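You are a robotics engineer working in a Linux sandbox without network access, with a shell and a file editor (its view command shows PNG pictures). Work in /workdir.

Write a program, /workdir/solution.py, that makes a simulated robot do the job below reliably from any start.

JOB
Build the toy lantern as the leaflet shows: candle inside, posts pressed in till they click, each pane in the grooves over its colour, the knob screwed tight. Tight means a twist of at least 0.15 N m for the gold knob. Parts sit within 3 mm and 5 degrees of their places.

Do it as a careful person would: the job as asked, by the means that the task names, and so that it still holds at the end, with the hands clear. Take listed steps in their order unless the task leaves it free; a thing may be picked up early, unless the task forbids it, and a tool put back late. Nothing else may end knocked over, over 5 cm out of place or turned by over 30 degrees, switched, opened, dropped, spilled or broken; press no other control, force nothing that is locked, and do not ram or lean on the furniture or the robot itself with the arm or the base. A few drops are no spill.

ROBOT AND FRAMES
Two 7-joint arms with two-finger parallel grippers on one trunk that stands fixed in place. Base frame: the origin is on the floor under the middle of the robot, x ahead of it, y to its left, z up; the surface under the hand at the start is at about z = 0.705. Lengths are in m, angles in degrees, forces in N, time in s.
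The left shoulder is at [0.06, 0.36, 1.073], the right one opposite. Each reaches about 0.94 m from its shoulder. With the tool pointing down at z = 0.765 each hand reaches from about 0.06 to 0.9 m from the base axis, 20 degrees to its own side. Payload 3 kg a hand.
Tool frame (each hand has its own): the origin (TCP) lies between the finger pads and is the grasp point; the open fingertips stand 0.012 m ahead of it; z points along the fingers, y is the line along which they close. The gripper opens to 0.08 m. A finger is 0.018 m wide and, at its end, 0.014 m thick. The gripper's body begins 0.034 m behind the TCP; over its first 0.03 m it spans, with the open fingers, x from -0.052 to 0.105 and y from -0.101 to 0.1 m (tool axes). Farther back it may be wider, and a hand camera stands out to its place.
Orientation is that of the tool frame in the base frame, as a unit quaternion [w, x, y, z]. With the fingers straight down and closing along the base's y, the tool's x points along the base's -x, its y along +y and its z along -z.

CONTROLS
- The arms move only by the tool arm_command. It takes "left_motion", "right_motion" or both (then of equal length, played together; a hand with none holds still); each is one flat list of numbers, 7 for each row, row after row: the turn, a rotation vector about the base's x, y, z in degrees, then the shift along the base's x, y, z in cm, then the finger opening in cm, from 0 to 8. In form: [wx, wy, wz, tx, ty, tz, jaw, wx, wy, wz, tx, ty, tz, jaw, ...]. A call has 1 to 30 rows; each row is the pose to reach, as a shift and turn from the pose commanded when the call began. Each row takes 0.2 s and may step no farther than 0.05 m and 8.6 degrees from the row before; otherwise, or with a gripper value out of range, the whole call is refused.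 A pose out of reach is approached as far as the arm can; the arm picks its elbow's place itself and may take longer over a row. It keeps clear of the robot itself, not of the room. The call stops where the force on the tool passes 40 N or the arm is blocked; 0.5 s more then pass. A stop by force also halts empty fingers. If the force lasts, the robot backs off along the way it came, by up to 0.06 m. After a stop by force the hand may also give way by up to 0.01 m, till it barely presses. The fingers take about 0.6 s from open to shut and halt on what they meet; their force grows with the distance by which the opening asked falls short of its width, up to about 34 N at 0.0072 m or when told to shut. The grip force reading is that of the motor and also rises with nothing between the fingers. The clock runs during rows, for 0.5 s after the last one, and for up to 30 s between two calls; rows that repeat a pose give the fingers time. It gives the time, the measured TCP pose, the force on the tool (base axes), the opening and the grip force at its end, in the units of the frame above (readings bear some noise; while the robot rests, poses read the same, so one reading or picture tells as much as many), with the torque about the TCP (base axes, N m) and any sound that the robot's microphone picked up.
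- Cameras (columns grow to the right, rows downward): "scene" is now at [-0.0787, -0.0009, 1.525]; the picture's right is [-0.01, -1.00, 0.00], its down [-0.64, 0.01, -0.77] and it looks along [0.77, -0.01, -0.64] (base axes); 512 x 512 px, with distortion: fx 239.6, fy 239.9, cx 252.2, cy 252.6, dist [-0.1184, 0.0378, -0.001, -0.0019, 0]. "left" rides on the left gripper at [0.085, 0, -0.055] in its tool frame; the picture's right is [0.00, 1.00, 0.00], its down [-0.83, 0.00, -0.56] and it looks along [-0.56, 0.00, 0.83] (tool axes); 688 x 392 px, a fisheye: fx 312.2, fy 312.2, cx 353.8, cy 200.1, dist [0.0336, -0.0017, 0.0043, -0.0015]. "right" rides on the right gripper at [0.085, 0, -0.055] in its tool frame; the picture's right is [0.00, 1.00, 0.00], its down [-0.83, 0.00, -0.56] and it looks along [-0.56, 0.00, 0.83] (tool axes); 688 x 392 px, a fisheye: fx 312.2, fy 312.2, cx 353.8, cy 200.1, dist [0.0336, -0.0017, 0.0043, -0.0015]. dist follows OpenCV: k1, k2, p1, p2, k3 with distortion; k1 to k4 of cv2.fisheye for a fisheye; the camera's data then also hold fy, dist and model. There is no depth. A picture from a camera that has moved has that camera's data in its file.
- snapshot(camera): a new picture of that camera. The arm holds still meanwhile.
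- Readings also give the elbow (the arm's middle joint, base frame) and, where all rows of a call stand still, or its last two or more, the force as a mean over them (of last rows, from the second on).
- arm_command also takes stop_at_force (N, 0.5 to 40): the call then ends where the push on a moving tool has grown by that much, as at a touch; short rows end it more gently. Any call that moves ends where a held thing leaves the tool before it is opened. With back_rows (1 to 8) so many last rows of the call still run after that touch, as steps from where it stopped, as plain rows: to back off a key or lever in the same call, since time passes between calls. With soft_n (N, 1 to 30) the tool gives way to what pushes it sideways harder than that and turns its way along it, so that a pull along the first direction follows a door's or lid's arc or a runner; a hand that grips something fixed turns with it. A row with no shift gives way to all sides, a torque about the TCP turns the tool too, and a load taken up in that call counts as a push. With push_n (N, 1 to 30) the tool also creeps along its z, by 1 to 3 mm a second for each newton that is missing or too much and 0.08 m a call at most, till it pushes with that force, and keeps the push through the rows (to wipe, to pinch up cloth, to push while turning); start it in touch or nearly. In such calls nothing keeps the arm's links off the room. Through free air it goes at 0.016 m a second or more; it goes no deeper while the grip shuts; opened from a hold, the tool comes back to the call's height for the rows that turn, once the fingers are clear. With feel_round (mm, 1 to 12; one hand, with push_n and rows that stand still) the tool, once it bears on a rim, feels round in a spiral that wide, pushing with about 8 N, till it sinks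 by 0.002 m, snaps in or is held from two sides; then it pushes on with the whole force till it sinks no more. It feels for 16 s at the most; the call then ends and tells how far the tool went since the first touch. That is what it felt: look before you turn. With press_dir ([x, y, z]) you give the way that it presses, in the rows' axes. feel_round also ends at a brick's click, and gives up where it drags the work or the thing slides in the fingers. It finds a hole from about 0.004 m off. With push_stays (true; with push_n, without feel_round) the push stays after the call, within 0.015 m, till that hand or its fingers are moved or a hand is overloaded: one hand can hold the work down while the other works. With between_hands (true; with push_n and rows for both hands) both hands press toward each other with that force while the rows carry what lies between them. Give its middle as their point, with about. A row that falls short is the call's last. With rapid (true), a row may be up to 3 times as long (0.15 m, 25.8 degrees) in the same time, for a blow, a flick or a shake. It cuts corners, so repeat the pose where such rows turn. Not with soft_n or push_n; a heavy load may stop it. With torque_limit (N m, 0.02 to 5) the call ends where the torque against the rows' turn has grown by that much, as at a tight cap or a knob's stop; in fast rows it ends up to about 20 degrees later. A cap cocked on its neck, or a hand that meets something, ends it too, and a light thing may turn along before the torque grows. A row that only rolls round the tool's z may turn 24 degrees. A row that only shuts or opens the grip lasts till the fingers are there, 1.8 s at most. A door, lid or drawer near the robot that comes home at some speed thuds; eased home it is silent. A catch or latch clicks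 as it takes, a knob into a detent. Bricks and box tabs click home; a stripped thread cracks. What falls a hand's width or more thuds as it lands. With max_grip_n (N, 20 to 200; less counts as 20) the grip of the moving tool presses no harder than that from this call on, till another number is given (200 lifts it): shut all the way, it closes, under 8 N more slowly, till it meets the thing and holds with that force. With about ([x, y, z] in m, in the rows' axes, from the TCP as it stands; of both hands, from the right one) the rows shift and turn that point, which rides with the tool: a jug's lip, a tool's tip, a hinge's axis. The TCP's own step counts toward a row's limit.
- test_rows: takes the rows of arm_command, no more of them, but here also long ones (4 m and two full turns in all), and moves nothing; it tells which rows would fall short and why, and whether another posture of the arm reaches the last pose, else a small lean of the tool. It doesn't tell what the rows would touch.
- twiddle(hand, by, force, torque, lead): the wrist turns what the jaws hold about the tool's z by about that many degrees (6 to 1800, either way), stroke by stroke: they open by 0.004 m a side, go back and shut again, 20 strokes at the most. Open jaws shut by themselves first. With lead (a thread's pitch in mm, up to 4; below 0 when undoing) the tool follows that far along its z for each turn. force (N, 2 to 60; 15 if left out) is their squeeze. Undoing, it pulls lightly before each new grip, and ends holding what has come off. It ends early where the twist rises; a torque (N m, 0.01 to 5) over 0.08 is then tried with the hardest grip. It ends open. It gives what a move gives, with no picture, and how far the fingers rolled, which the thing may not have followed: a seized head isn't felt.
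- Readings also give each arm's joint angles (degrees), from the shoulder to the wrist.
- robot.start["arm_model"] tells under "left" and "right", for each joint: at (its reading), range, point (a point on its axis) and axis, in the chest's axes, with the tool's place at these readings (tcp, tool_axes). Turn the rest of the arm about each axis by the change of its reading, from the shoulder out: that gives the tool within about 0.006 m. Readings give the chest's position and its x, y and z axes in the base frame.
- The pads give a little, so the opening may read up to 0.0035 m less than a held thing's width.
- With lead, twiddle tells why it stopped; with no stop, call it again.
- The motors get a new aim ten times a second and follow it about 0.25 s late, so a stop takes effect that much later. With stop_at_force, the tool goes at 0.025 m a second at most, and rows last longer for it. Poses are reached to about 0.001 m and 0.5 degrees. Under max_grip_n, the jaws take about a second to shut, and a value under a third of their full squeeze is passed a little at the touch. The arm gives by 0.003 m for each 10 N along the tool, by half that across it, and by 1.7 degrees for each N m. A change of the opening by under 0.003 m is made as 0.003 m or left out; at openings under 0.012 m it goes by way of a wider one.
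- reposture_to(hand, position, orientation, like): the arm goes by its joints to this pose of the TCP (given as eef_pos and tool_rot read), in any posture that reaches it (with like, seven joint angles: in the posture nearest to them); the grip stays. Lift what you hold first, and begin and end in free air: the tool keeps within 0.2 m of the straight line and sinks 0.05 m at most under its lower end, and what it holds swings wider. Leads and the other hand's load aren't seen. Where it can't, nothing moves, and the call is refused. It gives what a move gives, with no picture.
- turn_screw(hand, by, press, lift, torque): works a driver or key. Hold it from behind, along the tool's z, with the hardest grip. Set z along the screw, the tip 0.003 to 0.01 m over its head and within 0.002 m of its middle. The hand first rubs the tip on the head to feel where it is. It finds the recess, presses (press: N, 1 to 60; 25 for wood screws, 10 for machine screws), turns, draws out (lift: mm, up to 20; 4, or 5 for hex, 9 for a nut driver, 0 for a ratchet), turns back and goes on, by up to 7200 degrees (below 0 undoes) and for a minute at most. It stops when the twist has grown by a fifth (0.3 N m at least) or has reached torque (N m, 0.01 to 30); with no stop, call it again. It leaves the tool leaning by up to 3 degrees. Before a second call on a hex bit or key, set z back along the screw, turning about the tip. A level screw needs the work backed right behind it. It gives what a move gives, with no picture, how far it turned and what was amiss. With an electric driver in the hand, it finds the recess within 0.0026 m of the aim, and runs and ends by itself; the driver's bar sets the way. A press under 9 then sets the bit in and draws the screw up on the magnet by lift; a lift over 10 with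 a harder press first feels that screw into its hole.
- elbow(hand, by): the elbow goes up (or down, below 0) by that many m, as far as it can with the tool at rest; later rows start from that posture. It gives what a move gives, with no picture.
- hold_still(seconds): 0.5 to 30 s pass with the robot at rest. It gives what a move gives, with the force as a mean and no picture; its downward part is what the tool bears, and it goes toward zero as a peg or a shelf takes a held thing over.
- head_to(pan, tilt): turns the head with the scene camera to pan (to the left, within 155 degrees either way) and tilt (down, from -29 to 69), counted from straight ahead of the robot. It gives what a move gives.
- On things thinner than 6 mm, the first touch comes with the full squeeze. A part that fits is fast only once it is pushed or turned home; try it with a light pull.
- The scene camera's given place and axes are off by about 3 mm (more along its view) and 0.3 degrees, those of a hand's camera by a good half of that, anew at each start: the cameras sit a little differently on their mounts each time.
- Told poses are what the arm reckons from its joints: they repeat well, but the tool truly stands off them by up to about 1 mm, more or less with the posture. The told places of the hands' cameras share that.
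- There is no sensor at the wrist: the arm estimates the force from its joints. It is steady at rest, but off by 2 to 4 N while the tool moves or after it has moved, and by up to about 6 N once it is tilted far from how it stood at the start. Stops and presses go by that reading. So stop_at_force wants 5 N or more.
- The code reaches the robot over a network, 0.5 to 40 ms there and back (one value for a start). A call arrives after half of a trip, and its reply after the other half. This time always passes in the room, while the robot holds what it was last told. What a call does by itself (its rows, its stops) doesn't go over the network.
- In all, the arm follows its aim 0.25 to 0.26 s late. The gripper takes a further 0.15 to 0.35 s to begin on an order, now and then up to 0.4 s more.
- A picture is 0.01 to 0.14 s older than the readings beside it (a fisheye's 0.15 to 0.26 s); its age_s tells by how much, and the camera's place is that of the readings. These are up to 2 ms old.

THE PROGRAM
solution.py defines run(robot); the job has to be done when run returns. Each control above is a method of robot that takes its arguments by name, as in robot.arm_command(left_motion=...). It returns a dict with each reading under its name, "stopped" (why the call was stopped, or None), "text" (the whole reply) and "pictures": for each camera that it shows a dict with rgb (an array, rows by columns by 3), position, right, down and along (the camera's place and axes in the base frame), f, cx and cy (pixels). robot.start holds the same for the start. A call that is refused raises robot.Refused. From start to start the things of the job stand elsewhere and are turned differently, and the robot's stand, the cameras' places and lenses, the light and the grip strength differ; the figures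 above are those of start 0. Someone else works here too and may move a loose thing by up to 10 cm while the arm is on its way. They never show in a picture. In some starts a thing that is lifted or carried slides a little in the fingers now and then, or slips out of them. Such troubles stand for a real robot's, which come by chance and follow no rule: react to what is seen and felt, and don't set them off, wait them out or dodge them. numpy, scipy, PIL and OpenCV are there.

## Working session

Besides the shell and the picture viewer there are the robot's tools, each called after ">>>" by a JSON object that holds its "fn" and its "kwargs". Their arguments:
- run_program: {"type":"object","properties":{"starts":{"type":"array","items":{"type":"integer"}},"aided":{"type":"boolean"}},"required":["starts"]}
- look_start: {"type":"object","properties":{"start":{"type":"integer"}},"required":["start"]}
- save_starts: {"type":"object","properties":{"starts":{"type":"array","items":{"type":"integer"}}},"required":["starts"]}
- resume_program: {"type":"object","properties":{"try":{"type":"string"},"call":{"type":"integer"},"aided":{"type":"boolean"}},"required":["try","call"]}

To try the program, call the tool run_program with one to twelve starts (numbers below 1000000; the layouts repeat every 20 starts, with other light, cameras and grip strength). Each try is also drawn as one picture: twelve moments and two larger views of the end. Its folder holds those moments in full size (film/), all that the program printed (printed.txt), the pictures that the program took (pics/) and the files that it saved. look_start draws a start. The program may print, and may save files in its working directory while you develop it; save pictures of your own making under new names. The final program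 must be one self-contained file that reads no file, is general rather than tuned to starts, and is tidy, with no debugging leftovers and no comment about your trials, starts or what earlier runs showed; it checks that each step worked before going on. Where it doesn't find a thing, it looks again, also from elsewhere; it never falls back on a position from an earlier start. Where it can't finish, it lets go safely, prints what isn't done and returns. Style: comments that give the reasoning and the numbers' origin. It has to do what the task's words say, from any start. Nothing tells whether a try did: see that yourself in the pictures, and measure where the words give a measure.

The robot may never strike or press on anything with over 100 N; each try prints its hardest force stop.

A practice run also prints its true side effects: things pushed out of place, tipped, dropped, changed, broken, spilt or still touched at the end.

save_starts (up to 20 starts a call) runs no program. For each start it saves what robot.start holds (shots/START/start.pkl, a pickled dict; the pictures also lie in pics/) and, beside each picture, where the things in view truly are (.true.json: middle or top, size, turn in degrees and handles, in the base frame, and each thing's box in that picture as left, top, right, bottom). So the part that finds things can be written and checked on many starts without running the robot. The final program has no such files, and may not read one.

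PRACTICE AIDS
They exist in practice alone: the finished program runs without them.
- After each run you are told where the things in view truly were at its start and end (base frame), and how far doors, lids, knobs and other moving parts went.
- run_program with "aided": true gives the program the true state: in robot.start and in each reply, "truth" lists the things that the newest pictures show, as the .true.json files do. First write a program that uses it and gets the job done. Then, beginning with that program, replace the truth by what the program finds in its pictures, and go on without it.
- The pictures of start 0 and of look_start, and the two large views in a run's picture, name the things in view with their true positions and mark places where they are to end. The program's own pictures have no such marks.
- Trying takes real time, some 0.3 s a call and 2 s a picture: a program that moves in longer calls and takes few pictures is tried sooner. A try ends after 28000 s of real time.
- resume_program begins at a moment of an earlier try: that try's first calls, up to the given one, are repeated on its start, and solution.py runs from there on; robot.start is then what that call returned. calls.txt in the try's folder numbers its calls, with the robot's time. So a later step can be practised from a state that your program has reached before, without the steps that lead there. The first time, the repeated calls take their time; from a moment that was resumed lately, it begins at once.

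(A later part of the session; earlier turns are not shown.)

```bash
cd /workdir && cat src/c_hand.py
```

```text
# ---------------------------------------------------------------- moving

class Slipped(Exception):
    """The part is no longer in the fingers of the hand that is named."""


class GiveUp(Exception):
    """The job can't be finished; the message says why."""


class FellShort(GiveUp):
    """The arm could not get to where it was sent."""

    def __init__(self, hand):
        super().__init__(f"the {hand.name} arm can't get to where it is needed")


# How far from the shoulder, seen from above, the wrist is at ease. Nearer, the elbow folds up to
# its stop (at 0.30 m) when the wrist passes shoulder height; at 0.80 m the arm is straight.
NEAREST, FARTHEST, STRETCHED = 0.345, 0.765, 0.80
SWING = 145  # degrees that the tool is turned to either side of its middle yaw; the last joint allows 164
TOO_MUCH = 5000  # trouble, as counted further down, that rules a grasp out


class Hand:
    """One arm with its gripper and camera. Poses are the tool's, in the base frame."""

    def __init__(self, robot, name):
        self.robot, self.name = robot, name
        self.side = 1 if name == "left" else -1
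        self.middle = -75 * self.side  # the yaw in the middle of the last joint's range
        self.mount = np.zeros(6)  # how the camera truly sits against its told place
        self.jaw = 0.08
        self.holds = None  # the grasp on the part in the fingers
        self.grip = None  # that part's pose in the tool frame
        self.clicked = False  # whether a click was heard since this was last cleared
        self.avoided = []  # poses that didn't work out, each with the distance to keep from it
        self.twists = []  # the readings of the torque about the vertical
        self.usual = list(robot.start[name + "_joint angles"])  # elbow up
        self.take_in(robot.start)

    def take_in(self, reply):
        w, x, y, z = reply[self.name + "_tool_rot"]
        self.now = pose(reply[self.name + "_eef_pos"], Rotation.from_quat([x, y, z, w]).as_matrix())
        self.force = np.array(reply[self.name + "_ft_force"])
        self.twists.append(reply[self.name + "_torque"][2])
        self.width = reply[self.name + "_grip_width"]
        self.elbow = np.array(reply[self.name + "_elbow"])
        self.halted = bool(reply.get("stopped")) or "out of reach" in reply["text"]
        self.listen(reply)
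        if self.holds and self.width < self.holds.width / 3:
            self.holds = None
            raise Slipped(self)

    def listen(self, reply):
        self.clicked |= "snap" in reply["text"] or "click" in reply["text"]

    def avoid(self, tool, distance=0.12):
        """Note a pose that was out of reach or blocked, so that others are preferred to it."""
        self.avoided.append((tool, distance))

    def load(self):
        """The pieces of the part in the fingers, as (piece, pose)."""
        return placed(self.holds.kind.shape, self.now @ self.grip) if self.holds else []

    def yaw(self, tool):
        """The tool's turn about the vertical (0: camera toward the robot), without a jump
        within the last joint's range."""
        closing = tool[:3, 1]
        return self.middle + wrap(np.degrees(np.arctan2(-closing[0], closing[1])) - self.middle)

    def stroke(self):
        """How many degrees the tool can still turn clockwise, seen from above."""
        return self.yaw(self.now) - self.middle + SWING

    def outward(self, tool, shoulder=1):
        """From the own shoulder (-1: the other) to the wrist, 0.21 m behind the TCP, seen from above."""
        return (carry(tool, -0.21 * UP) - [0.06, 0.36 * self.side * shoulder, 0]) * [1, 1, 0]

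    def intruding(self, tool):
        """The trouble of working on the other hand's side, which may well reach the same part."""
        inward = -self.side * tool[1, 3]
        return 200 * (inward > 0.03) + 100 * inward

    def eased(self, tool, least=NEAREST, most=FARTHEST):
        """The pose, shifted toward the shoulder or away from it as far as the arm needs."""
        outward = self.outward(tool)
        distance = np.linalg.norm(outward)
        return shifted(tool, unit(outward) * (np.clip(distance, least, most) - distance))

    def motion(self, poses):
        """These poses as the rows of a call. A turn runs on past 180 degrees without a jump."""
        rows, last = [], np.zeros(3)
        for each in poses:
            short = turn_of(each[:3, :3] @ self.now[:3, :3].T)
            last = min(short, short - 360 * unit(short), key=lambda way: np.linalg.norm(way - last))
            rows += [*last, *(100 * (each[:3, 3] - self.now[:3, 3])), 100 * self.jaw]
        return {self.name + "_motion": [round(float(value), 4) for value in rows]}

    def play(self, poses, **options):
        """One arm_command through these poses, a row each. Pushes go straight down."""
        if "push_n" in options and tilt_of(self.now) < 178:
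            options["press_dir"] = [0, 0, -1]
        self.take_in(self.robot.arm_command(**self.motion(poses), **options))

    def line(self, start, end, step):
        """Poses from start to end, at most step and 8 degrees apart: straight, but round the shoulder."""
        swing = self.yaw(end) - self.yaw(start)
        lean = turn_of((turn(z=swing) @ start[:3, :3]).T @ end[:3, :3])
        least = min(NEAREST, *np.linalg.norm([self.outward(start), self.outward(end)], axis=1))
        for count in itertools.count(int((abs(swing) + np.linalg.norm(lean)) / 8) + 1):
            poses = [pose(start[:3, 3] + s * (end - start)[:3, 3], turn(z=s * swing) @ start[:3, :3] @ turn(*(s * lean)))
                     for s in np.linspace(0, 1, count + 1)]
            poses = [self.eased(each, least, np.inf) for each in poses]
            if np.linalg.norm(np.diff(poses, axis=0)[:, :3, 3], axis=1).max() <= step or count > 100:
                return poses[1:]

    def path(self, targets, step=0.04):
        return [each for start, end in zip((self.now, *targets), targets) for each in self.line(start, end, step)]

    def reaches(self, *targets):
        """Whether the arm can go through the targets, asked without moving."""
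        poses = self.path(targets)
        poses = poses[::-((len(poses) + 29) // 30)][::-1]  # a test takes 30 rows too, but longer ones
        return "fall short" not in self.robot.test_rows(**self.motion(poses))["text"]

    def reposture(self, tool):
        """By the joints to this pose in free air, with the elbow up."""
        x, y, z, w = Rotation.from_matrix(tool[:3, :3]).as_quat()
        with contextlib.suppress(self.robot.Refused):
            self.take_in(self.robot.reposture_to(hand=self.name, position=tool[:3, 3].tolist(),
                                                 orientation=[w, x, y, z], like=self.usual))

    def go(self, *targets, step=0.04, rest=0, **options):
        """Through the targets, then so many rows at rest. Tells whether the tool got there."""
        poses = self.path(targets, step) + [targets[-1]] * rest
        # A call takes 30 rows, and its turns must stay well under 180 degrees.
        for chunk in np.array_split(np.array(poses), (len(poses) + 19) // 20):
            self.play(chunk, **options)
            if self.halted:
                return False
        return True

    def rise(self, height, **options):
        return self.go(shifted(self.now, height * UP), step=8 * MM, **options)

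    def unload(self):
        """Take back a push, which leaves the arm's aim 0.55 mm deeper for each newton."""
        self.rise(MM + max(self.force[2], 0) * 0.55 * MM)

    def sink(self, target, force=5, **options):
        """Down to the target, slowly, unless the tool touches something. Tells whether it got there."""
        return self.go(target, step=(2 if force <= 5 else 5) * MM, stop_at_force=force, **options)

    def drag(self, way):
        """Draw along what the tool rests on, in short pulls: fingers that slide off it would take the tray along."""
        self.play([self.now] * 3, push_n=7)
        level, count = self.now[2, 3], int(np.linalg.norm(way) / (12 * MM)) + 1
        for _ in range(count):
            if not self.go(shifted(self.now, way / count), step=3 * MM, push_n=7) or self.now[2, 3] < level - 2 * MM:
                break

    def roll(self, degrees, step=23, **options):
        """Turn about the vertical on the spot. Returns how far the tool really turned."""
        start, left = self.yaw(self.now), degrees
        while abs(left) > 0.5:
            part = np.clip(left, -25 * step, 25 * step).clip(-160, 160)
            shares = np.arange(1, np.ceil(abs(part) / step) + 1) / np.ceil(abs(part) / step)
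            left -= part
            self.play([pose(self.now[:3, 3], turn(z=s * part) @ self.now[:3, :3]) for s in shares], **options)
            if self.halted:
                break
        return self.yaw(self.now) - start

    def set_jaw(self, opening):
        self.jaw = opening
        self.play([self.now])

    def look(self):
        reply = self.robot.snapshot(camera=self.name)
        self.listen(reply)
        view = View(reply["pictures"][self.name], self.width, self.mount)
        self.now = view.tool  # told ten times finer than in the readings
        return view


def tool_at(position, yaw, lean=0):
    """The tool pointing down, or leaning about its closing line (above 0: away from its camera)."""
    return pose(position, turn(z=yaw) @ turn(y=lean) @ DOWN)


def at_height(tool, z):
    return shifted(tool, (z - tool[2, 3]) * UP)


def backed(tool, z):
    """The tool drawn back along its own axis to this height, so that it keeps its target in view."""
    return shifted(tool, tool[:3, 2] * (z - tool[2, 3]) / tool[2, 2])


def drawn(tool, z):
    """The tool at this height, moved as steeply as it can be while a part slides between its fingers."""
    way = UP - tool[2, 1] * tool[:3, 1]
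    return shifted(tool, way * (z - tool[2, 3]) / way[2])


def calibrate(hand, views, base):
    """Find how the hand's camera really sits, from views of the base with the tool turned.

    The cameras sit about 2 mm and 0.2 degrees off; the base lies level on the table."""
    edges = []
    for view in views:
        place, _ = fit(BASE.shape, base, [view], (10, 10, 5, 1, 1, 5))
        found = match_edges(view, BASE.shape, place, 2, ())
        edges.append(found[found[:, 7] > 0])
    base = pose([*base[:2, 3], BASE_Z], turn(z=yaw_of(base)))

    def residuals(x):
        return np.concatenate([misses(view, each, base @ nudge(x[:6]), view.told @ nudge(x[6:]))
                               for view, each in zip(views, edges)])

    x = np.zeros(12)
    spread = np.array([10 * MM, 10 * MM, 0.7 * MM, 0.1, 0.1, 5, 2 * MM, 2 * MM, 2 * MM, 0.2, 0.2, 0.2])
    for scale in (5, 1, 0.5):
        x = robust_solve(residuals, x, spread, scale)
    hand.mount = x[6:]
    return base @ nudge(x[:6]), np.mean(np.abs(residuals(x)) < 1)


# ---------------------------------------------------------------- keeping clear

def hand_boxes(shut, opened):
    """Gripper, its motor, camera, wrist, and the fingers on their way between two openings, as x, y and z
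    ranges in mm (tool frame)."""
    boxes = [((-32, 32), (-102, 102), (-70, -34)), ((-54, -20), (-19, 19), (-85, -44)),
             ((30, 113), (-16, 16), (-85, -48)), ((-50, 50), (-50, 50), (-130, -110)),
             ((-88, 88), (-88, 88), (-190, -180))]
    inner, outer = shut / MM / 2, opened / MM / 2
    for side in (-1, 1):
        boxes += [((-10, 10), (side * inner, side * (outer + 14)), (-10, 12)),
                  ((-12, 12), (side * inner, side * (outer + 27)), (-34, -10))]
    return boxes


@functools.cache
def hand_points(shut, opened):
    """Points 7 mm apart throughout those boxes."""
    return MM * np.concatenate([np.stack(np.meshgrid(*[np.linspace(a, b, int(abs(b - a) / 7) + 2) for a, b in each]),
                                         axis=-1).reshape(-1, 3) for each in hand_boxes(shut, opened)])


class Relief:
    """How high things stand round a point of the table, in 2 mm cells."""

    def __init__(self, things, middle):
        self.corner = middle[:2] - 0.3
        self.heights = np.full((300, 300), TABLE_Z, np.float32)
        for piece, place in things:
            points = carry(place, piece.points)
            covered = cv2.fillConvexPoly(np.zeros((300, 300), np.uint8), cv2.convexHull(self.cells(points)), 1)
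            rows, columns = np.nonzero(covered)
            faces = piece.faces @ inverse(place)
            faces = faces[faces[:, 2] > 0.2]  # those that look upward; steeper ones count as walls
            tops = -((np.column_stack([columns, rows]) * 2 * MM + self.corner) @ faces[:, :2].T + faces[:, 3]) / faces[:, 2]
            self.heights[rows, columns] = np.maximum(self.heights[rows, columns], tops.min(axis=1, initial=points[:, 2].max()))
        self.grown = {}

    def cells(self, points):
        return ((points[:, :2] - self.corner) / (2 * MM)).round().astype(np.int32)

    def touched(self, points, margin):
        """Which points would touch something if they were off sideways by so many mm."""
        if margin not in self.grown:
            disc = cv2.getStructuringElement(cv2.MORPH_ELLIPSE, (margin + 1, margin + 1))
            self.grown[margin] = cv2.dilate(self.heights, disc)
        columns, rows = self.cells(points).clip(0, 299).T
        return points[:, 2] < self.grown[margin][rows, columns] + 1.5 * MM

    def room(self, points):
        """How many mm (up to 16) the points may be off sideways and still clear everything, or None."""
        return next((margin for margin in (16, 10, 6, 2, 0) if not self.touched(points, margin).any()), None)

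    def open_ways(self, points):
        """The level shifts, up to 0.12 m, on which these points meet nothing that they don't touch already."""
        points = points[~self.touched(points, 0)]
        for yaw in range(0, 360, 15):
            for length in range(3, 121, 3):
                way = length * MM * turn(z=yaw)[:, 0]
                if self.touched(points + way, 0).any():
                    break
                if length in (15, 30, 54, 84, 120):
                    yield way


def trouble(hand, tool, grasp, relief, liked=None):
    """How awkward it is to sink to this pose from above, in degrees of wrist turn.

    Best is a pose with room round it, within easy reach, upright and near the yaw liked (else with
    the camera toward the robot)."""
    yaw = hand.yaw(tool)
    own, other = (np.linalg.norm(hand.outward(tool, shoulder)) for shoulder in (1, -1))
    room = relief.room(carry(tool, hand_points(grasp.width, grasp.opening)))
    crowding = {16: 0, 10: 60, 6: 160, 2: 400, 0: TOO_MUCH, None: np.inf}[room]
    strain = abs(yaw - (hand.middle / 3 if liked is None else liked)) + 1000 * (abs(yaw - hand.middle) > 150)
    reach = 25 * max(NEAREST - min(own, other), own - FARTHEST, 0) / MM + TOO_MUCH * (own > STRETCHED)
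    failed = any(alike(tool, at_height(each, tool[2, 3]), distance, 40) for each, distance in hand.avoided)
    lean = 180 - tilt_of(tool)
    return crowding + strain + reach + 10 * lean + lean ** 2 / 20 + 2000 * failed
```

```bash
cd /workdir && cat src/d_scene.py
```

```text
# ---------------------------------------------------------------- what stands where

class Part:
    """A loose part, standing or as it has fallen."""

    def __init__(self, kind, place):
        self.kind, self.place = kind, place

    def upright(self):
        return tilt_of(self.place) < 8  # a pane leans by up to 4 degrees in its rack

    def heights(self):
        return carry(self.place, self.kind.points)[:, 2]

    def grasps(self):
        """Every way of taking it with the tool no more than 50 degrees off the vertical.

        A post or pane that has toppled is taken across its foot, the camera toward that end, and
        handed on to the other hand. A pane has the same print both ways up, so either end will do."""
        kind = self.kind
        heights = (kind.grasp, 27 * MM) if kind is CANDLE else (kind.grasp,)  # the fingertips over a rim or its ring
        leans = range(-30, 31, 15) if self.upright() else range(-60, 61, 5)
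        ways = [(yaw, lean, height) for yaw in range(0, 360, kind.period or 15) for height in heights
                for lean in leans if abs(lean) <= kind.lean]
        if kind in (POST, *PANES):
            across = [(yaw, -lean, height * MM) for yaw in range(0, 360, 90) for lean in (90, 105, 75)
                      for height in (36, 26, 44, 16) if lean > 80 or height < 30]  # out of the other hand's way
            if kind is POST:
                ways += across + [(*way, True) for way in across if way[1] == -90]
            else:
                ways += across + [(yaw, 180 + lean, kind.top - height) for yaw, lean, height in across]
        return [grasp for grasp in (Grasp(self, *way) for way in ways) if tilt_of(self.place @ grasp.on_part) > 130]


class Grasp:
    """A way of holding a part: the tool's turn about the part's axis, its lean against that axis
    (degrees), and the TCP's height on it. A shallow one has only the fingertips on a lying post."""

    def __init__(self, part, yaw, lean, height, shallow=False):
        self.part, self.kind, self.lean, self.height, self.shallow = part, part.kind, lean, height, shallow
        self.handed_on = abs(lean) > 60
        self.by_edges = part.kind in PANES and yaw % 180 == 90
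        self.width = 73 * MM if self.by_edges else part.kind.width
        self.opening = min(self.width + (18 if part.upright() else 10) * MM, 0.08)
        short = 0  # of the part's axis
        if shallow:
            short = 17 * MM  # 4 mm down its side, which is 2 mm over a tray's rim
        elif self.handed_on and part.kind in PANES and not self.by_edges:
            short = 19 * MM  # so that the pane's edge clears the gripper
        self.on_part = tool_at(height * UP + turn(z=yaw)[:, 0] * np.sign(lean) * short, yaw, lean)

    def tool(self):
        """The tool's pose, raised where a fingertip's corner would hang too low."""
        tool = self.part.place @ self.on_part
        if self.part.upright():
            floor, wide = tool[2, 3] - 12 * MM, 0
        else:
            floor, wide = max(self.part.heights().min(), TABLE_Z) + 2 * MM, self.opening / 2 + 14 * MM
        lowest = carry(tool, [(9 * MM * a, wide * b, 12 * MM) for a, b in CORNERS])[:, 2].min()
        return drawn(tool, tool[2, 3] + max(floor - lowest, 0))


class Press:
    """The shut fingers, upright and at this yaw, set down on the middle of a part."""

    width = opening = 0.0

    def __init__(self, part, yaw):
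        self.part, self.kind, self.yaw = part, part.kind, yaw

    def tool(self):
        line = carry(self.part.place, self.kind.middle[:3, 3]) + np.arange(80)[:, None] * MM * UP
        inside = np.min([piece.distance(carry(inverse(self.part.place), line)) for piece in self.kind.shape], axis=0) < MM
        return tool_at(line[inside][-1] + 12 * MM * UP, self.yaw)


def upended(kind, place):
    """A post's or pane's pose with its ends changed over."""
    return place @ kind.middle @ pose(rotation=turn(y=180)) @ inverse(kind.middle)


def on_floor(kind, place):
    """Whether a part at this pose stands on the table, a tray or its rack."""
    return Part(kind, place).upright() and min(abs(place[2, 3] - z) for z in kind.floors) < 5 * MM


def laid_flat(kind, place):
    """The poses near this one at which the part lies flat on the table or in a tray, its y axis up."""
    along = unit(place[:3, 2] * [1, 1, 0])
    middle = pose((place @ kind.middle)[:3, 3], np.column_stack([np.cross(UP, along), UP, along]))
    return [at_height(middle, z + kind.points[:, 1].max()) @ inverse(kind.middle) for z in (TABLE_Z, TRAY_Z)]


def slack(kind, shift, degrees, standing):
    """A spread for fit. A standing part may be shifted and turned, and a pane leans in its rack;
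    one that has dropped may lie anyhow."""
    if standing:
        return shift, shift, 0.5, 2 * (kind in PANES), 0, degrees * (kind.period > 0)
    return shift, shift, shift, degrees, degrees, degrees * (kind.period > 0)


def refine(kind, guess, views, others=()):
    """Fit a part on each floor that it may stand or lie on or, where that fails, free to lift and tilt.

    A post is so slim that its turn may be far off: where it fits badly, other turns are tried.
    One that lies rests on a side."""
    lying = tilt_of(guess) > 60

    def best_of(guesses, spread, reaches):
        best = guess, 0
        for yaw in (0, -30, 30) if kind is POST and not lying else (0,):
            for each in guesses if best[1] < 0.8 else ():
                place, share = fit(kind.shape, each @ pose(rotation=turn(z=yaw)), views, spread, reaches, others)
                if share > best[1] and Part(kind, place).heights().min() > TABLE_Z - 6 * MM:
                    best = place, share
        return best

    if lying:
        resting = best_of(laid_flat(kind, guess), (8, 0.5, 8, 0, 8, 0), (12, 6, 3, 2))
    else:
        resting = best_of([at_height(guess, z) for z in kind.floors if on_floor(kind, guess)],
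                          slack(kind, 8, 12, True), (12, 6, 3, 2))
    if resting[1] > (0.8 if kind.period else 0.6):  # glossy round parts fit less well
        return resting
    spread = (8, 8, 8, 8, 8, 1) if kind is POST and lying else slack(kind, 8, 8, False)
    free = best_of([guess, shifted(guess, 15 * MM * UP)], spread, (16, 12, 6, 3, 2))
    return free if free[1] > resting[1] + 0.1 else resting


def stubs_fit(place, views):
    """How strong the edges are where a post at this pose has its bare wooden pin and tenon."""
    total = 0
    for view, piece in itertools.product(views, POST.shape[1:]):
        points, pixels, normal = outline(view, piece, place, 1.0)
        keep = view.within(pixels) & ~view.hidden(carry(place, points), [(POST.shape[0], place)], "black")
        colours = sample(view.rgb, pixels[:, None] + np.array([-1.2, 1.2])[:, None] * normal[:, None])
        total += np.linalg.norm(colours[:, 0] - colours[:, 1], axis=1)[keep].sum()
    return total


def showing(views, shape, place):
    """The views that have most of the shape in sight."""
    corners = carry(place, np.concatenate([piece.points for piece in shape if piece.colour]))
    return [view for view in views
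            if np.mean(view.within(view.project(corners)) & ~view.hidden(corners, ())) > 0.7]


def agreement(kind, place, views):
    """How well a part fits in the two views that suit it best.

    A true part fits in every view; the toys and the leaflet's drawings fit in one at most."""
    spread = slack(kind, 4, 6, True) if on_floor(kind, place) else slack(kind, 2, 2, False)
    shares = sorted(fit(kind.shape, place, [view], spread, (6, 3, 2))[1] for view in showing(views, kind.shape, place))
    return np.mean([0.4, *shares][-2:])


def confirm(kind, guesses, views):
    """The poses that these rough ones lead to, each with how well the part fits there."""
    results = []
    for guess in guesses:
        seen = showing(views, kind.shape, guess)
        if seen:
            place, _ = refine(kind, guess, seen)
            if kind is POST and tilt_of(place) > 60:
                place = max(place, upended(kind, place), key=lambda each: stubs_fit(each, seen))
            # The freer a fit was to turn and lift the shape, the better it has to be.
            flat = any(alike(place, each, 2 * MM, 1) for each in laid_flat(kind, place))
            results.append((place, agreement(kind, place, seen) - (0 if on_floor(kind, place) else 0.04 if flat else 0.1)))
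    return results


def among(kind, place, places):
    return any(alike(place @ kind.middle, other @ kind.middle, 25 * MM) for other in places)


def best_places(kind, results, least):
    """The places that fit better than this, best first, each thing once."""
    places = []
    for place, share in sorted(results, key=lambda each: -each[1]):
        if share > least and not among(kind, place, places):
            places.append(place)
    return places


def pane_kind(place, views):
    """A pane's colour is the one that covers most of it; the other is its print."""
    points = carry(place, MM * np.array([(x, 0, z) for x in range(-33, 34, 6) for z in range(30, 97, 6)]))
    red = sum((sample(view.mask("red"), view.project(points)[None])
               - sample(view.mask("yellow"), view.project(points)[None])).sum()
              for view in showing(views, RED_PANE.shape, place) or views)
    return RED_PANE if red > 0 else YELLOW_PANE


def row_pose(places, along):
    """The pose on the table of a full row of four parts (60 mm apart) along the x or y axis, or None."""
    if len(places) == 4:
        points = np.array(sorted((place[:2, 3] for place in places), key=lambda point: point[along]))
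        if np.allclose(np.linalg.norm(np.diff(points, axis=0), axis=1), 0.06, atol=0.008):
            x, y = points[-1] - points[0]
            return pose([*points.mean(axis=0), TABLE_Z], turn(z=np.degrees(np.arctan2(y, x)) - 90 * along))
    return None


def square_up(posts, earlier):
    """Posts stand square in their rack, 60 mm apart: the row tells their turn better than each alone."""
    for part, old in itertools.product(posts, earlier):
        if apart(part.place, old.place) < 8 * MM:
            part.place = pose(part.place[:3, 3], old.place[:3, :3])
    for one, other in sorted(itertools.combinations(posts, 2), key=lambda two: apart(two[0].place, two[1].place)):
        if abs(wrap(apart(one.place, other.place), 0.06)) < 5 * MM:
            x, y = (one.place - other.place)[:2, 3]
            for part in (one, other):
                part.place = pose(part.place[:3, 3], turn(z=np.degrees(np.arctan2(y, x))))


class Scene:
    """The lantern as far as it is built, the loose parts and the trays."""

    def __init__(self):
        self.base = None
        self.todo, self.built = list(STEPS), []
        self.lantern = list(BASE.shape)  # in the base's own frame
        self.loose = []
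        self.trays, self.leaflet = {}, []
        self.first_views, self.first_parts = [], []  # the table before anything was touched

    def next_step(self):
        """The leaflet's next step. The panes' order is free, so a fallen one waits till the rack is empty."""
        standing = [part.kind for part in self.loose if part.upright()]
        if self.todo[0][0] in PANES:
            return next((step for step in self.todo if step[0] in PANES and step[0] in standing), self.todo[0])
        return self.todo[0]

    def add(self, kind, place):
        self.todo = [step for step in self.todo if step[1] is not place]
        self.built.append((kind, place))
        self.lantern += moved(kind.shape, place)

    def lacks(self, kind):
        """Whether fewer loose parts of this kind are known than are still needed."""
        return sum(part.kind is kind for part in self.loose) < sum(each is kind for each, _ in self.todo)

    def things(self, but=None):
        """Every piece that stands on the table, as (piece, pose)."""
        return [*placed(self.lantern, self.base), *sum(self.trays.values(), []),
                *[each for part in self.loose if part is not but for each in placed(part.kind.shape, part.place)]]

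    def relief(self, part=None, more=()):
        """The heights round a loose part, without that part, or else round the lantern."""
        return Relief([*self.things(but=part), *self.leaflet, *more], (part.place if part else self.base)[:3, 3])

    def top(self):
        if self.base is None:
            return RACK_Z + POST.top
        return max(carry(place, piece.points)[:, 2].max() for piece, place in self.things())

    def near(self, place, but=None):
        """The pieces close enough to hide a part at this place or to blend with it."""
        return [(piece, at) for piece, at in self.things(but)
                if np.linalg.norm(carry(at, piece.points.mean(axis=0))[:2] - place[:2, 3]) < 0.17]

    def find_lantern(self, views):
        """Look for the lantern all over the table: by its fields, or by its roof once that hides them."""
        roofed = ROOF in [kind for kind, _ in self.built]
        kind = Kind("lantern", moved(ROOF.shape, seat(0, 0, 100)), 90, BASE.floors) if roofed else BASE
        rotations = [turn(z=yaw) for yaw in range(0, kind.period, 10)]
        best, last = 0.5, [] if self.base is None else [self.base]
        for guess in last + candidates(kind.shape, views, BASE_Z, rotations, 5):
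            seen = showing(views, kind.shape, guess)
            if roofed:  # red panes and the round roof blur its outline
                guess, _ = max((fit(kind.shape, guess @ pose(rotation=turn(z=yaw)), seen, (20, 20, 0.5, 0, 0, 15), (30, 20, 12, 6))
                                for yaw in (0, -30, 30)), key=lambda each: each[1])
            # Of the turns that look alike, the one nearest to the last keeps the seats' order.
            yaws = yaw_of(guess) + np.arange(0, 360, kind.period)
            for yaw in sorted(yaws, key=lambda each: abs(wrap(each - sum(map(yaw_of, last))))):
                place, share = fit(self.lantern, pose(guess[:3, 3], turn(z=yaw)), seen, (8, 8, 0.5, 0, 0, 8))
                if share > best + 0.02:
                    best, found = share, place
        if best > 0.5:
            self.base = found
        return best > 0.5

    def fallen_guesses(self, kind, views, standing):
        """Rough poses at which a part of this shape may have come to rest after a fall."""
        if kind in (ROOF, ROUND_ROOF):  # too broad to topple
            return []
        if not kind.period:
            rotations = [turn(z=yaw) @ turn(x=90) for yaw in range(0, 360, 10)]
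            return candidates(kind.shape, views, TRAY_Z + kind.points[:, 1].max(), rotations, 20)
        places = tumbled(kind.shape[0], views, self.first_views, placed(self.lantern, self.base), 25)
        places = [min(place, upended(kind, place), key=tilt_of) for place in places]
        if kind is POST:  # most likely it rests on one of its sides
            return [place @ pose(rotation=turn(z=-np.degrees(np.arctan2(*place[2, :2])))) for place in places]
        # A pane on its long edge in the rack differs too little from the one that stood there.
        return places + [place @ pose([-49 * MM, 0, 36.5 * MM], turn(y=90)) for place in standing]

    def sift(self, kind, guesses, views):
        """The places, with their fit, where these guesses lead to what can be a part.

        A thing that fitted as well before anything was touched, where no part stood, is a toy, a shadow
        or a drawing."""
        first = [part.place for part in self.first_parts if part.kind in kind.twins]
        built = [self.base @ place for each, place in self.built if each in kind.twins]
        return [(place, share) for place, share in confirm(kind, guesses, views)
                if share > 0.5 and not among(kind, place, built)
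                and (among(kind, place, first) or agreement(kind, place, self.first_views) < share - 0.1)]

    def find_kind(self, kind, views):
        """As many parts of this shape as are still needed. Fallen ones are sought where too few are seen to stand."""
        count = sum(each in kind.twins for each, _ in self.todo)
        rotations = [turn(z=yaw) for yaw in range(0, max(kind.period, 1), 10)]
        results = self.sift(kind, candidates(kind.shape, views, np.mean(kind.floors), rotations, 20), views)
        standing = best_places(kind, results, 0)
        if self.first_views and len(best_places(kind, results, 0.85)) < count:
            results += self.sift(kind, self.fallen_guesses(kind, views, standing), views)
        places = best_places(kind, results, 0.62 if kind.period else 0.72)[:count]  # a circle is easily matched
        if count == 4 and not self.first_views:  # four in a row are in their rack, even if one is hard to see
            along, tray_shape = (1, POST_TRAY) if kind is POST else (0, PANE_TRAY)
            rows = [four for four in itertools.combinations(standing, 4) if row_pose(four, along) is not None]
            if rows:
                places, self.trays[along] = rows[0], placed(tray_shape, row_pose(rows[0], along))
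        return [Part(pane_kind(place, views) if kind in PANES else kind, place) for place in places]

    def racked_posts(self):
        return [part for part in self.loose if part.kind is POST and on_floor(POST, part.place)]

    def find_parts(self, views):
        """Look for all parts that are not built in yet. Tells whether they and both trays are found."""
        earlier = self.racked_posts()
        kinds = dict.fromkeys(kind.twins[0] for kind, _ in self.todo)
        self.loose = [part for kind in kinds for part in self.find_kind(kind, views)]
        square_up(self.racked_posts(), earlier)
        return len(self.trays) == 2 and not any(self.lacks(kind) for kind, _ in self.todo)

    def find_leaflet(self, views):
        """Look for the leaflet behind the posts, so that the hands can keep clear of it."""
        guesses = [pose([part.place[0, 3] + 0.14, part.place[1, 3], TABLE_Z], turn(z=yaw))
                   for part in self.racked_posts() for yaw in (-10, 0, 10)]
        place, share = max((fit(LEAFLET, guess, views, (40, 40, 0, 0, 0, 10), (30, 20, 12, 6, 3)) for guess in guesses),
                           key=lambda each: each[1], default=(None, 0))
        self.leaflet = placed(LEAFLET, place) if share > 0.25 else []

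    def remember(self, views):
        """Keep how the untouched table looks, to tell later what has changed."""
        self.first_views, self.first_parts = views, [Part(part.kind, part.place) for part in self.loose]
```

```bash
cd /workdir && cat src/a_geom.py
```

```text
import contextlib
import functools
import itertools

import cv2
import numpy as np
from scipy.spatial import ConvexHull
from scipy.spatial.transform import Rotation

MM = 0.001
UP = np.array([0.0, 0.0, 1.0])
DOWN = np.diag([-1.0, 1.0, -1.0])  # the tool's axes with the fingers down, closing along y
TABLE_Z = 0.705
WOOD = (0.13, 0.36)  # log ratios red/green and green/blue of table and trays, against the gripper's grey
CAMERA_IN_TOOL = np.array([0.085, 0.0, -0.055])


# ---------------------------------------------------------------- poses (4 x 4 matrices)

def turn(x=0.0, y=0.0, z=0.0):
    """Rotation matrix of a rotation vector given in degrees."""
    return cv2.Rodrigues(np.radians([x, y, z]).astype(float))[0]


def turn_of(rotation):
    """Rotation vector, in degrees, of a rotation matrix."""
    return Rotation.from_matrix(rotation).as_rotvec(degrees=True)


def pose(position=(0, 0, 0), rotation=np.eye(3)):
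    matrix = np.eye(4)
    matrix[:3, :3] = rotation
    matrix[:3, 3] = position
    return matrix


def nudge(six):
    """Pose of three shifts (m) and three turns (degrees)."""
    return pose(six[:3], turn(*six[3:]))


def inverse(matrix):
    return pose(-matrix[:3, :3].T @ matrix[:3, 3], matrix[:3, :3].T)


def carry(matrix, points):
    return np.asarray(points, float) @ matrix[:3, :3].T + matrix[:3, 3]


def shifted(matrix, shift):
    """The pose moved along the base's axes."""
    return pose(matrix[:3, 3] + shift, matrix[:3, :3])


def yaw_of(matrix):
    return np.degrees(np.arctan2(matrix[1, 0], matrix[0, 0]))


def tilt_of(matrix):
    return np.degrees(np.arccos(np.clip(matrix[2, 2], -1, 1)))


def apart(one, other):
    """The distance between two poses, seen from above."""
    return np.linalg.norm((one - other)[:2, 3])


def alike(one, other, distance, degrees=np.inf):
    change = inverse(one) @ other
    return np.linalg.norm(change[:3, 3]) < distance and np.linalg.norm(turn_of(change[:3, :3])) < degrees


def wrap(angle, period=360.0):
    return (angle + period / 2) % period - period / 2


def unit(vector):
    vector = np.asarray(vector, float)
    return vector / (np.linalg.norm(vector, axis=-1, keepdims=True) + 1e-12)


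# ---------------------------------------------------------------- shapes

class Piece:
    """A convex piece of one colour, from its corner points in mm."""

    def __init__(self, colour, points):
        self.colour = colour
        self.points = np.asarray(points, float) * MM
        self.faces = np.unique(ConvexHull(self.points).equations.round(9), axis=0)

    def distance(self, points):
        """How far points lie outside the piece (below 0: inside); too short off its corners."""
        return (points @ self.faces[:, :3].T + self.faces[:, 3]).max(axis=-1)

    def blocks(self, eye, points, margin, beyond):
        """Which sight lines from eye to points pass through the piece, grown by margin.

        With beyond, a hit behind the point counts too."""
        normals = self.faces[:, :3]
        slack = margin - self.faces[:, 3] - normals @ eye
        rate = (points - eye) @ normals.T
        reach = slack / np.where(np.abs(rate) < 1e-12, 1e-12, rate)
        enter = np.where(rate < 0, reach, 0).max(axis=1)
        leave = np.where(rate >= 0, reach, np.inf).min(axis=1)
        return (enter < leave) & (beyond | (enter < 1))


def box(colour, xs, ys, zs):
    return Piece(colour, [(x, y, z) for x in xs for y in ys for z in zs])


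def lathe(colour, *rings):
    """A round piece through the given (radius, height) rings."""
    angles = np.linspace(0, 2 * np.pi, 32, endpoint=False)
    return Piece(colour, [(r * np.cos(a), r * np.sin(a), z) for r, z in rings for a in angles])


def fingers(opening):
    """Both fingers and the gripper's body in the tool frame, as things that hide the view."""
    pieces = [box("hand", (-52, 45), (-101, 101), (-64, -34))]
    for side in (-1, 1):
        y = opening / MM / 2
        pieces.append(box("hand", (-10, 10), (side * (y - 1), side * (y + 15)), (-12, 12.5)))
        pieces.append(Piece("hand", [(x, side * (y + dy), z) for x in (-12, 12) for dy, z in
                                     ((5, -8), (16, -2), (22, -36), (48, -36), (42, -20))]))
    return pieces


# ---------------------------------------------------------------- pictures

def ramp(value, low, high):
    return np.clip((value - low) / (high - low), 0, 1)


class View:
    """One picture of a hand's camera, with the lens and the camera's told place."""

    def __init__(self, picture, opening, mount):
        axes = np.array([picture["right"], picture["down"], picture["along"]], float).T
        self.told = pose(picture["position"], Rotation.from_matrix(axes).as_matrix())
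        self.focal = np.array([picture["f"], picture["fy"]], float)
        self.centre = np.array([picture["cx"], picture["cy"]], float)
        self.lens = np.array(picture["dist"], float)
        self.set_mount(mount)
        self.tool = self.told @ inverse(TOLD_MOUNT)
        self.hand = [(piece, self.tool) for piece in fingers(opening)]
        # The gripper's grey body fills the two lower corners of every picture: dividing by it
        # takes out exposure and colour cast.
        rgb = picture["rgb"].astype(np.float32) + 2
        grey = np.median(np.concatenate([rgb[-14:-2, 30:70], rgb[-14:-2, -58:-28]], 1), (0, 1))
        self.rgb = cv2.GaussianBlur(rgb / grey.astype(np.float32), (0, 0), 0.6)
        self.rgb *= self.tint()
        self.masks = {}

    def tint(self):
        """The factors that give the table's wood its usual colour: a window's light may fall on it
        and not on the gripper."""
        steps = np.linspace(-0.25, 0.25, 41)
        points = np.dstack(np.meshgrid(self.eye[0] + steps, self.eye[1] + steps, [TABLE_Z])).reshape(-1, 3)
        pixels = self.project(points)
        logs = np.log(sample(self.rgb, pixels[None])[0][self.within(pixels) & ~self.hidden(points, ())])
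        off = -np.diff(logs, axis=1) - WOOD
        off = off[(np.linalg.norm(off, axis=1) < 0.3) & (logs.max(axis=1) > -1.1)]
        red, blue = np.median(off, axis=0) if len(off) > 50 else (0, 0)
        return np.exp([-red, 0, blue]).astype(np.float32)

    def set_mount(self, mount):
        self.camera = self.told @ nudge(mount)
        self.eye = self.camera[:3, 3]

    def mask(self, colour):
        """How much (0 to 1) each pixel is of this colour.

        The limits, in log ratios, run halfway between the wood and each paint."""
        if colour not in self.masks:
            logs = np.log(cv2.GaussianBlur(self.rgb, (0, 0), 0.7))
            rg, gb = logs[..., 0] - logs[..., 1], logs[..., 1] - logs[..., 2]
            light = logs.max(axis=2)
            lit = ramp(light, -1.7, -1.3)
            if colour == "red":
                mask = ramp(rg - 0.6 * gb, 0.12, 0.32) * lit
            elif colour == "yellow":
                mask = ramp(gb, 0.58, 0.78) * ramp(rg, -0.15, 0) * ramp(rg, 0.75, 0.55) * lit
            elif colour == "green":
                mask = ramp(rg, -0.2, -0.45) * ramp(gb, 0.15, 0.35) * lit
            elif colour == "white":
                mask = ramp(gb + rg, 0.40, 0.27) * ramp(gb, -0.3, -0.15) * ramp(light, -1, -0.7)
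            elif colour == "black":  # darker than all round it: shaded wood is as dark as a post's glossy side
                around = cv2.morphologyEx(light, cv2.MORPH_CLOSE, np.ones((61, 61)))
                mask = ramp(around - light, 0.2, 1.1) * ramp(np.hypot(rg, gb), 1.0, 0.75)
            else:  # a pane: red and yellow, the one printed on the other
                mask = np.maximum(self.mask("red"), ramp(gb + rg, 0.85, 1.05) * ramp(rg, -0.15, 0) * lit)
            self.masks[colour] = mask.astype(np.float32)
        return self.masks[colour]

    def project(self, points, camera=None):
        """Pixels of base-frame points (cv2.fisheye's model)."""
        camera = self.camera if camera is None else camera
        local = (np.asarray(points, float) - camera[:3, 3]) @ camera[:3, :3]
        radius = np.hypot(local[..., 0], local[..., 1]) + 1e-12
        angle = np.minimum(np.arctan2(radius, local[..., 2]), 1.5)
        bent = angle * np.polyval([*self.lens[::-1], 1], angle ** 2)
        return local[..., :2] * (bent / radius)[..., None] * self.focal + self.centre

    def within(self, pixels, border=4):
        """Which pixels lie in the picture and inside the lens's dark rim (1.08 f from the middle)."""
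        height, width = self.rgb.shape[:2]
        inside = (pixels > border).all(-1) & (pixels < np.array([width, height]) - 1 - border).all(-1)
        return inside & (np.linalg.norm((pixels - self.centre) / self.focal, axis=-1) < 1.08)

    def hidden(self, points, others, colour=None):
        """Which points are hidden by the hand or other pieces, or lie before their own colour."""
        result = np.zeros(len(points), bool)
        for piece, place in [*self.hand, *others]:
            back = inverse(place)
            same = piece.colour == colour
            result |= piece.blocks(carry(back, self.eye), carry(back, points), 0.5 * MM, same)
        return result


def sample(image, pixels):
    pixels = pixels.astype(np.float32)
    return cv2.remap(image, pixels[..., 0], pixels[..., 1], cv2.INTER_LINEAR,
                     borderMode=cv2.BORDER_REPLICATE)


# The hand cameras look 34.17 degrees (0.5617 : 0.8273) off the tool's z, toward the fingers.
TOLD_MOUNT = pose(CAMERA_IN_TOOL, turn(y=-34.17) @ turn(z=90))


# ---------------------------------------------------------------- fitting shapes to pictures

def outline(view, piece, place, spacing=3.0):
    """Points on the piece's outline (own frame), their pixels and outward directions."""
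    world = carry(place, piece.points)
    sight = unit(world - view.eye)
    ahead = unit(sight.mean(axis=0))
    across = unit(np.cross(ahead, view.camera[:3, 1]))
    flat = sight @ np.array([across, np.cross(ahead, across)]).T / np.maximum(sight @ ahead, 0.05)[:, None]
    ring = cv2.convexHull((flat * 1000).astype(np.float32), returnPoints=False)[:, 0]
    ring = np.append(ring, ring[0])
    along = np.append(0, np.cumsum(np.linalg.norm(np.diff(sight[ring], axis=0), axis=1)))
    stops = np.linspace(0, along[-1], int(np.clip(along[-1] * view.focal[0] / spacing, 12, 150)), endpoint=False)
    edge = np.searchsorted(along, stops, side="right") - 1
    share = ((stops - along[edge]) / np.diff(along)[edge])[:, None]
    start, end = piece.points[ring[edge]], piece.points[ring[edge + 1]]
    points = start + share * (end - start)
    pixels = view.project(carry(place, points))
    tangent = unit(view.project(carry(place, points + 0.01 * (end - start))) - pixels)
    normal = tangent[:, ::-1] * [1, -1]
    inward = view.project(carry(place, points + 0.01 * (piece.points.mean(axis=0) - points))) - pixels
    normal *= -np.sign((normal * inward).sum(axis=1))[:, None]
    return points, pixels, normal


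def match_edges(view, shape, place, reach, others):
    """For each visible outline point, the nearby pixel where its colour really ends."""
    found = []
    steps = np.arange(-reach - 3.5, reach + 3.6, 0.5)
    for piece in shape:
        if piece.colour is None:
            continue
        points, pixels, normal = outline(view, piece, place)
        rest = [(other, place) for other in shape if other is not piece]
        keep = view.within(pixels) & ~view.hidden(carry(place, points), [*rest, *others], piece.colour)
        if not keep.any():
            continue
        points, pixels, normal = points[keep], pixels[keep], normal[keep]
        line = pixels[:, None] + steps[:, None] * normal[:, None]
        side = (normal[:, ::-1] * [1, -1])[:, None]
        colours = sum(sample(view.rgb, line + k * side) for k in (-1, 0, 1)) / 3
        inside = sample(view.mask(piece.colour), line)
        slope = np.linalg.norm(colours[:, 2:] - colours[:, :-2], axis=2)[:, 5:-5]
        own = np.maximum(inside[:, 1:-13], inside[:, 4:-10])
        beyond = np.minimum(inside[:, 10:-4], inside[:, 13:-1])
        peak = (slope[:, 1:-1] >= slope[:, :-2]) & (slope[:, 1:-1] > slope[:, 2:])
        change = np.maximum(own - beyond, 0)
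        merit = peak * change * slope[:, 1:-1] * np.exp(-0.7 * (steps[7:-7] / reach) ** 2)
        rows, best = np.arange(len(points)), merit.argmax(axis=1)
        before, top, after = (slope[rows, best + k] for k in range(3))
        fine = np.clip(0.5 * (before - after) / np.minimum(before - 2 * top + after, -1e-9), -1, 1)
        offset = steps[7:-7][best] + 0.5 * fine
        good = (merit[rows, best] > 0) & (change[rows, best] > 0.3)
        found.append(np.column_stack([points, pixels + offset[:, None] * normal, normal, good]))
    return np.concatenate(found) if found else np.zeros((0, 8))


def misses(view, edges, place, camera=None):
    """Distances in pixels, across the outline, from the model's points to the edges found."""
    return ((view.project(carry(place, edges[:, :3]), camera) - edges[:, 3:5]) * edges[:, 5:7]).sum(axis=1)


def robust_solve(residuals, x, spread, scale):
    """Gauss-Newton with Cauchy weights; spread is each unknown's expected size (0 fixes it).

    Neighbouring edge points err together, so each counts as if it were 1 px uncertain."""
    free = np.flatnonzero(spread)
    x = x.copy()
    for _ in range(4):
        now = residuals(x)
        slopes = np.column_stack([(residuals(x + 1e-3 * spread * (np.arange(len(x)) == k)) - now) * 1e3
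                                  for k in free])
        weighted = slopes.T / (1 + (now / scale) ** 2)
        x[free] -= spread[free] * np.linalg.solve(weighted @ slopes + np.eye(len(free)),
                                                  weighted @ now + x[free] / spread[free])
    return x


def fit(shape, guess, views, spread, reaches=(12, 6, 3, 2), others=()):
    """Refine a pose on the pictures' edges. Returns it with the share of the outline that fits.

    spread: how far the guess may be off along (mm) and about (degrees) the part's own axes."""
    spread = np.array(spread, float) * [MM, MM, MM, 1, 1, 1]
    x = np.zeros(6)
    for reach in reaches:
        every = [match_edges(view, shape, guess @ nudge(x), reach, others) for view in views]
        edges = [each[each[:, 7] > 0] for each in every]
        if sum(map(len, edges)) < 8:
            return guess, 0.0

        def residuals(six):
            place = guess @ nudge(six)
            return np.concatenate([misses(view, each, place) for view, each in zip(views, edges)])

        x = robust_solve(residuals, x, spread, reach / 4)
    return guess @ nudge(x), (np.abs(residuals(x)) < 1.2).sum() / sum(map(len, every))


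# ---------------------------------------------------------------- searching

GRID = 4 * MM  # three to four pixels in the pictures taken from survey height
TABLE_CELLS = np.arange(0.20, 0.86, GRID), np.arange(-0.66, 0.70, GRID)


def sighted(view):
    """The pixels that show the room, not the gripper or the lens's rim."""
    height, width = view.rgb.shape[:2]
    free = view.within(np.dstack(np.meshgrid(np.arange(width), np.arange(height))), 1).astype(np.float32)
    for piece, place in view.hand:
        cv2.fillPoly(free, [outline(view, piece, place)[1].round().astype(np.int32)], 0)
    return free


def cast(views, colour, heights):
    """How much of this colour the views show, in the mean, in each cell over the table at these heights."""
    cells = np.dstack(np.meshgrid(*TABLE_CELLS, [0.0], indexing="ij")).reshape(*map(len, TABLE_CELLS), 3)
    total, seen = np.zeros((2, *cells.shape[:2], len(heights)), np.float32)
    for view in views:
        clear = sighted(view)
        for level, height in enumerate(heights):
            pixels = view.project(cells + height * UP)
            weight = sample(clear, pixels)
            total[..., level] += weight * sample(view.mask(colour), pixels)
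            seen[..., level] += weight
    return total / np.maximum(seen, 1)


def candidates(shape, views, height, rotations, count):
    """The poses at this height that look most like the shape, best first.

    The views' colours are cast onto level slices through the shape; a pose scores by how much
    more of the right colour lies inside the shape than in a band round it."""
    steps = np.arange(-24, 25) * GRID  # wide enough for the square roof's corners
    stencil = np.dstack(np.meshgrid(steps, steps, [0.0], indexing="ij")).reshape(49, 49, 3)
    scores = np.zeros((len(rotations), *map(len, TABLE_CELLS)), np.float32)
    colours = {piece.colour for piece in shape} - {None}
    for colour in colours:
        pieces = [piece for piece in shape if piece.colour == colour]
        tall = np.concatenate([piece.points for piece in pieces]) @ rotations[0][2]
        levels = np.linspace(tall.min(), tall.max(), int(np.clip(np.ptp(tall) / (6 * MM), 1, 5)) + 2)[1:-1]
        slices = np.moveaxis(cast(views, colour, height + levels), 2, 0)
        for score, rotation in zip(scores, rotations):
            gap = np.array([np.min([piece.distance((stencil + level * UP) @ rotation) for piece in pieces], axis=0)
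                            for level in levels])
            inside, band = gap < 1.5 * MM, (gap > 4 * MM) & (gap < 12 * MM)
            for picture, kernel in zip(slices, inside / inside.sum() - band / band.sum()):
                score += cv2.filter2D(picture, -1, kernel / len(colours), borderType=cv2.BORDER_CONSTANT)
    best, which = scores.max(axis=0), scores.argmax(axis=0)
    peaks = np.argwhere((best == cv2.dilate(best, np.ones((11, 11)))) & (best > 0.08))
    peaks = sorted(map(tuple, peaks), key=lambda peak: -best[peak])[:count]
    return [pose([TABLE_CELLS[0][i], TABLE_CELLS[1][j], height], rotations[which[i, j]]) for i, j in peaks]


def tumbled(piece, views, earlier, known, count):
    """Like candidates, for a block at any tilt and up to 0.14 m over the table.

    Only colour counts that the earlier views didn't show and that isn't one of the known pieces.
    Of 2000 random turns one lies within about 8 degrees of the block's."""
    margin = 24  # cells, enough for half a pane's diagonal and its band
    now, before = (cast(each, piece.colour, TABLE_Z + GRID * np.arange(35)) ** 2 for each in (views, earlier))
    volume = np.pad(np.maximum(now - before, 0), margin)
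    seeds = 2 * np.argwhere(cv2.blur(volume, (5, 5))[::2, ::2, ::2] > 0.15)
    centres = np.array([TABLE_CELLS[0][0], TABLE_CELLS[1][0], TABLE_Z]) + (seeds - margin) * GRID
    middle, half = piece.points.mean(axis=0), np.ptp(piece.points, axis=0) / 2
    random = np.random.default_rng(0)
    points = random.uniform(-1, 1, (4000, 3)) * (half + 12 * MM)
    points = points[(np.abs(points) > half - 10 * MM).sum(axis=1) > 1]  # near the edges: a print covers the middle
    gap = piece.distance(points + middle)
    points = np.concatenate([points[gap < 0][:50], points[gap > 6 * MM][:70]])
    weights = np.repeat([1 / 50, -1 / 70], [50, 70]).astype(np.float32)
    strides = np.array(volume.strides) // volume.itemsize
    rotations = Rotation.from_quat(random.normal(size=(2000, 4))).as_matrix()
    scores = np.array([volume.take((seeds @ strides)[:, None] + (points @ each.T / GRID).round().astype(int) @ strides)
                       @ weights for each in rotations])
    best, which, places = scores.max(axis=0), scores.argmax(axis=0), []
    for other, place in known:
        best[other.distance(carry(inverse(place), centres)) < 3 * MM] = 0
    while len(places) < count and best.max(initial=0) > 0.08:
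        seed = best.argmax()
        places.append(pose(centres[seed], rotations[which[seed]]) @ pose(-middle))
        best[np.linalg.norm(centres - centres[seed], axis=1) < 15 * MM] = 0
    return places
```

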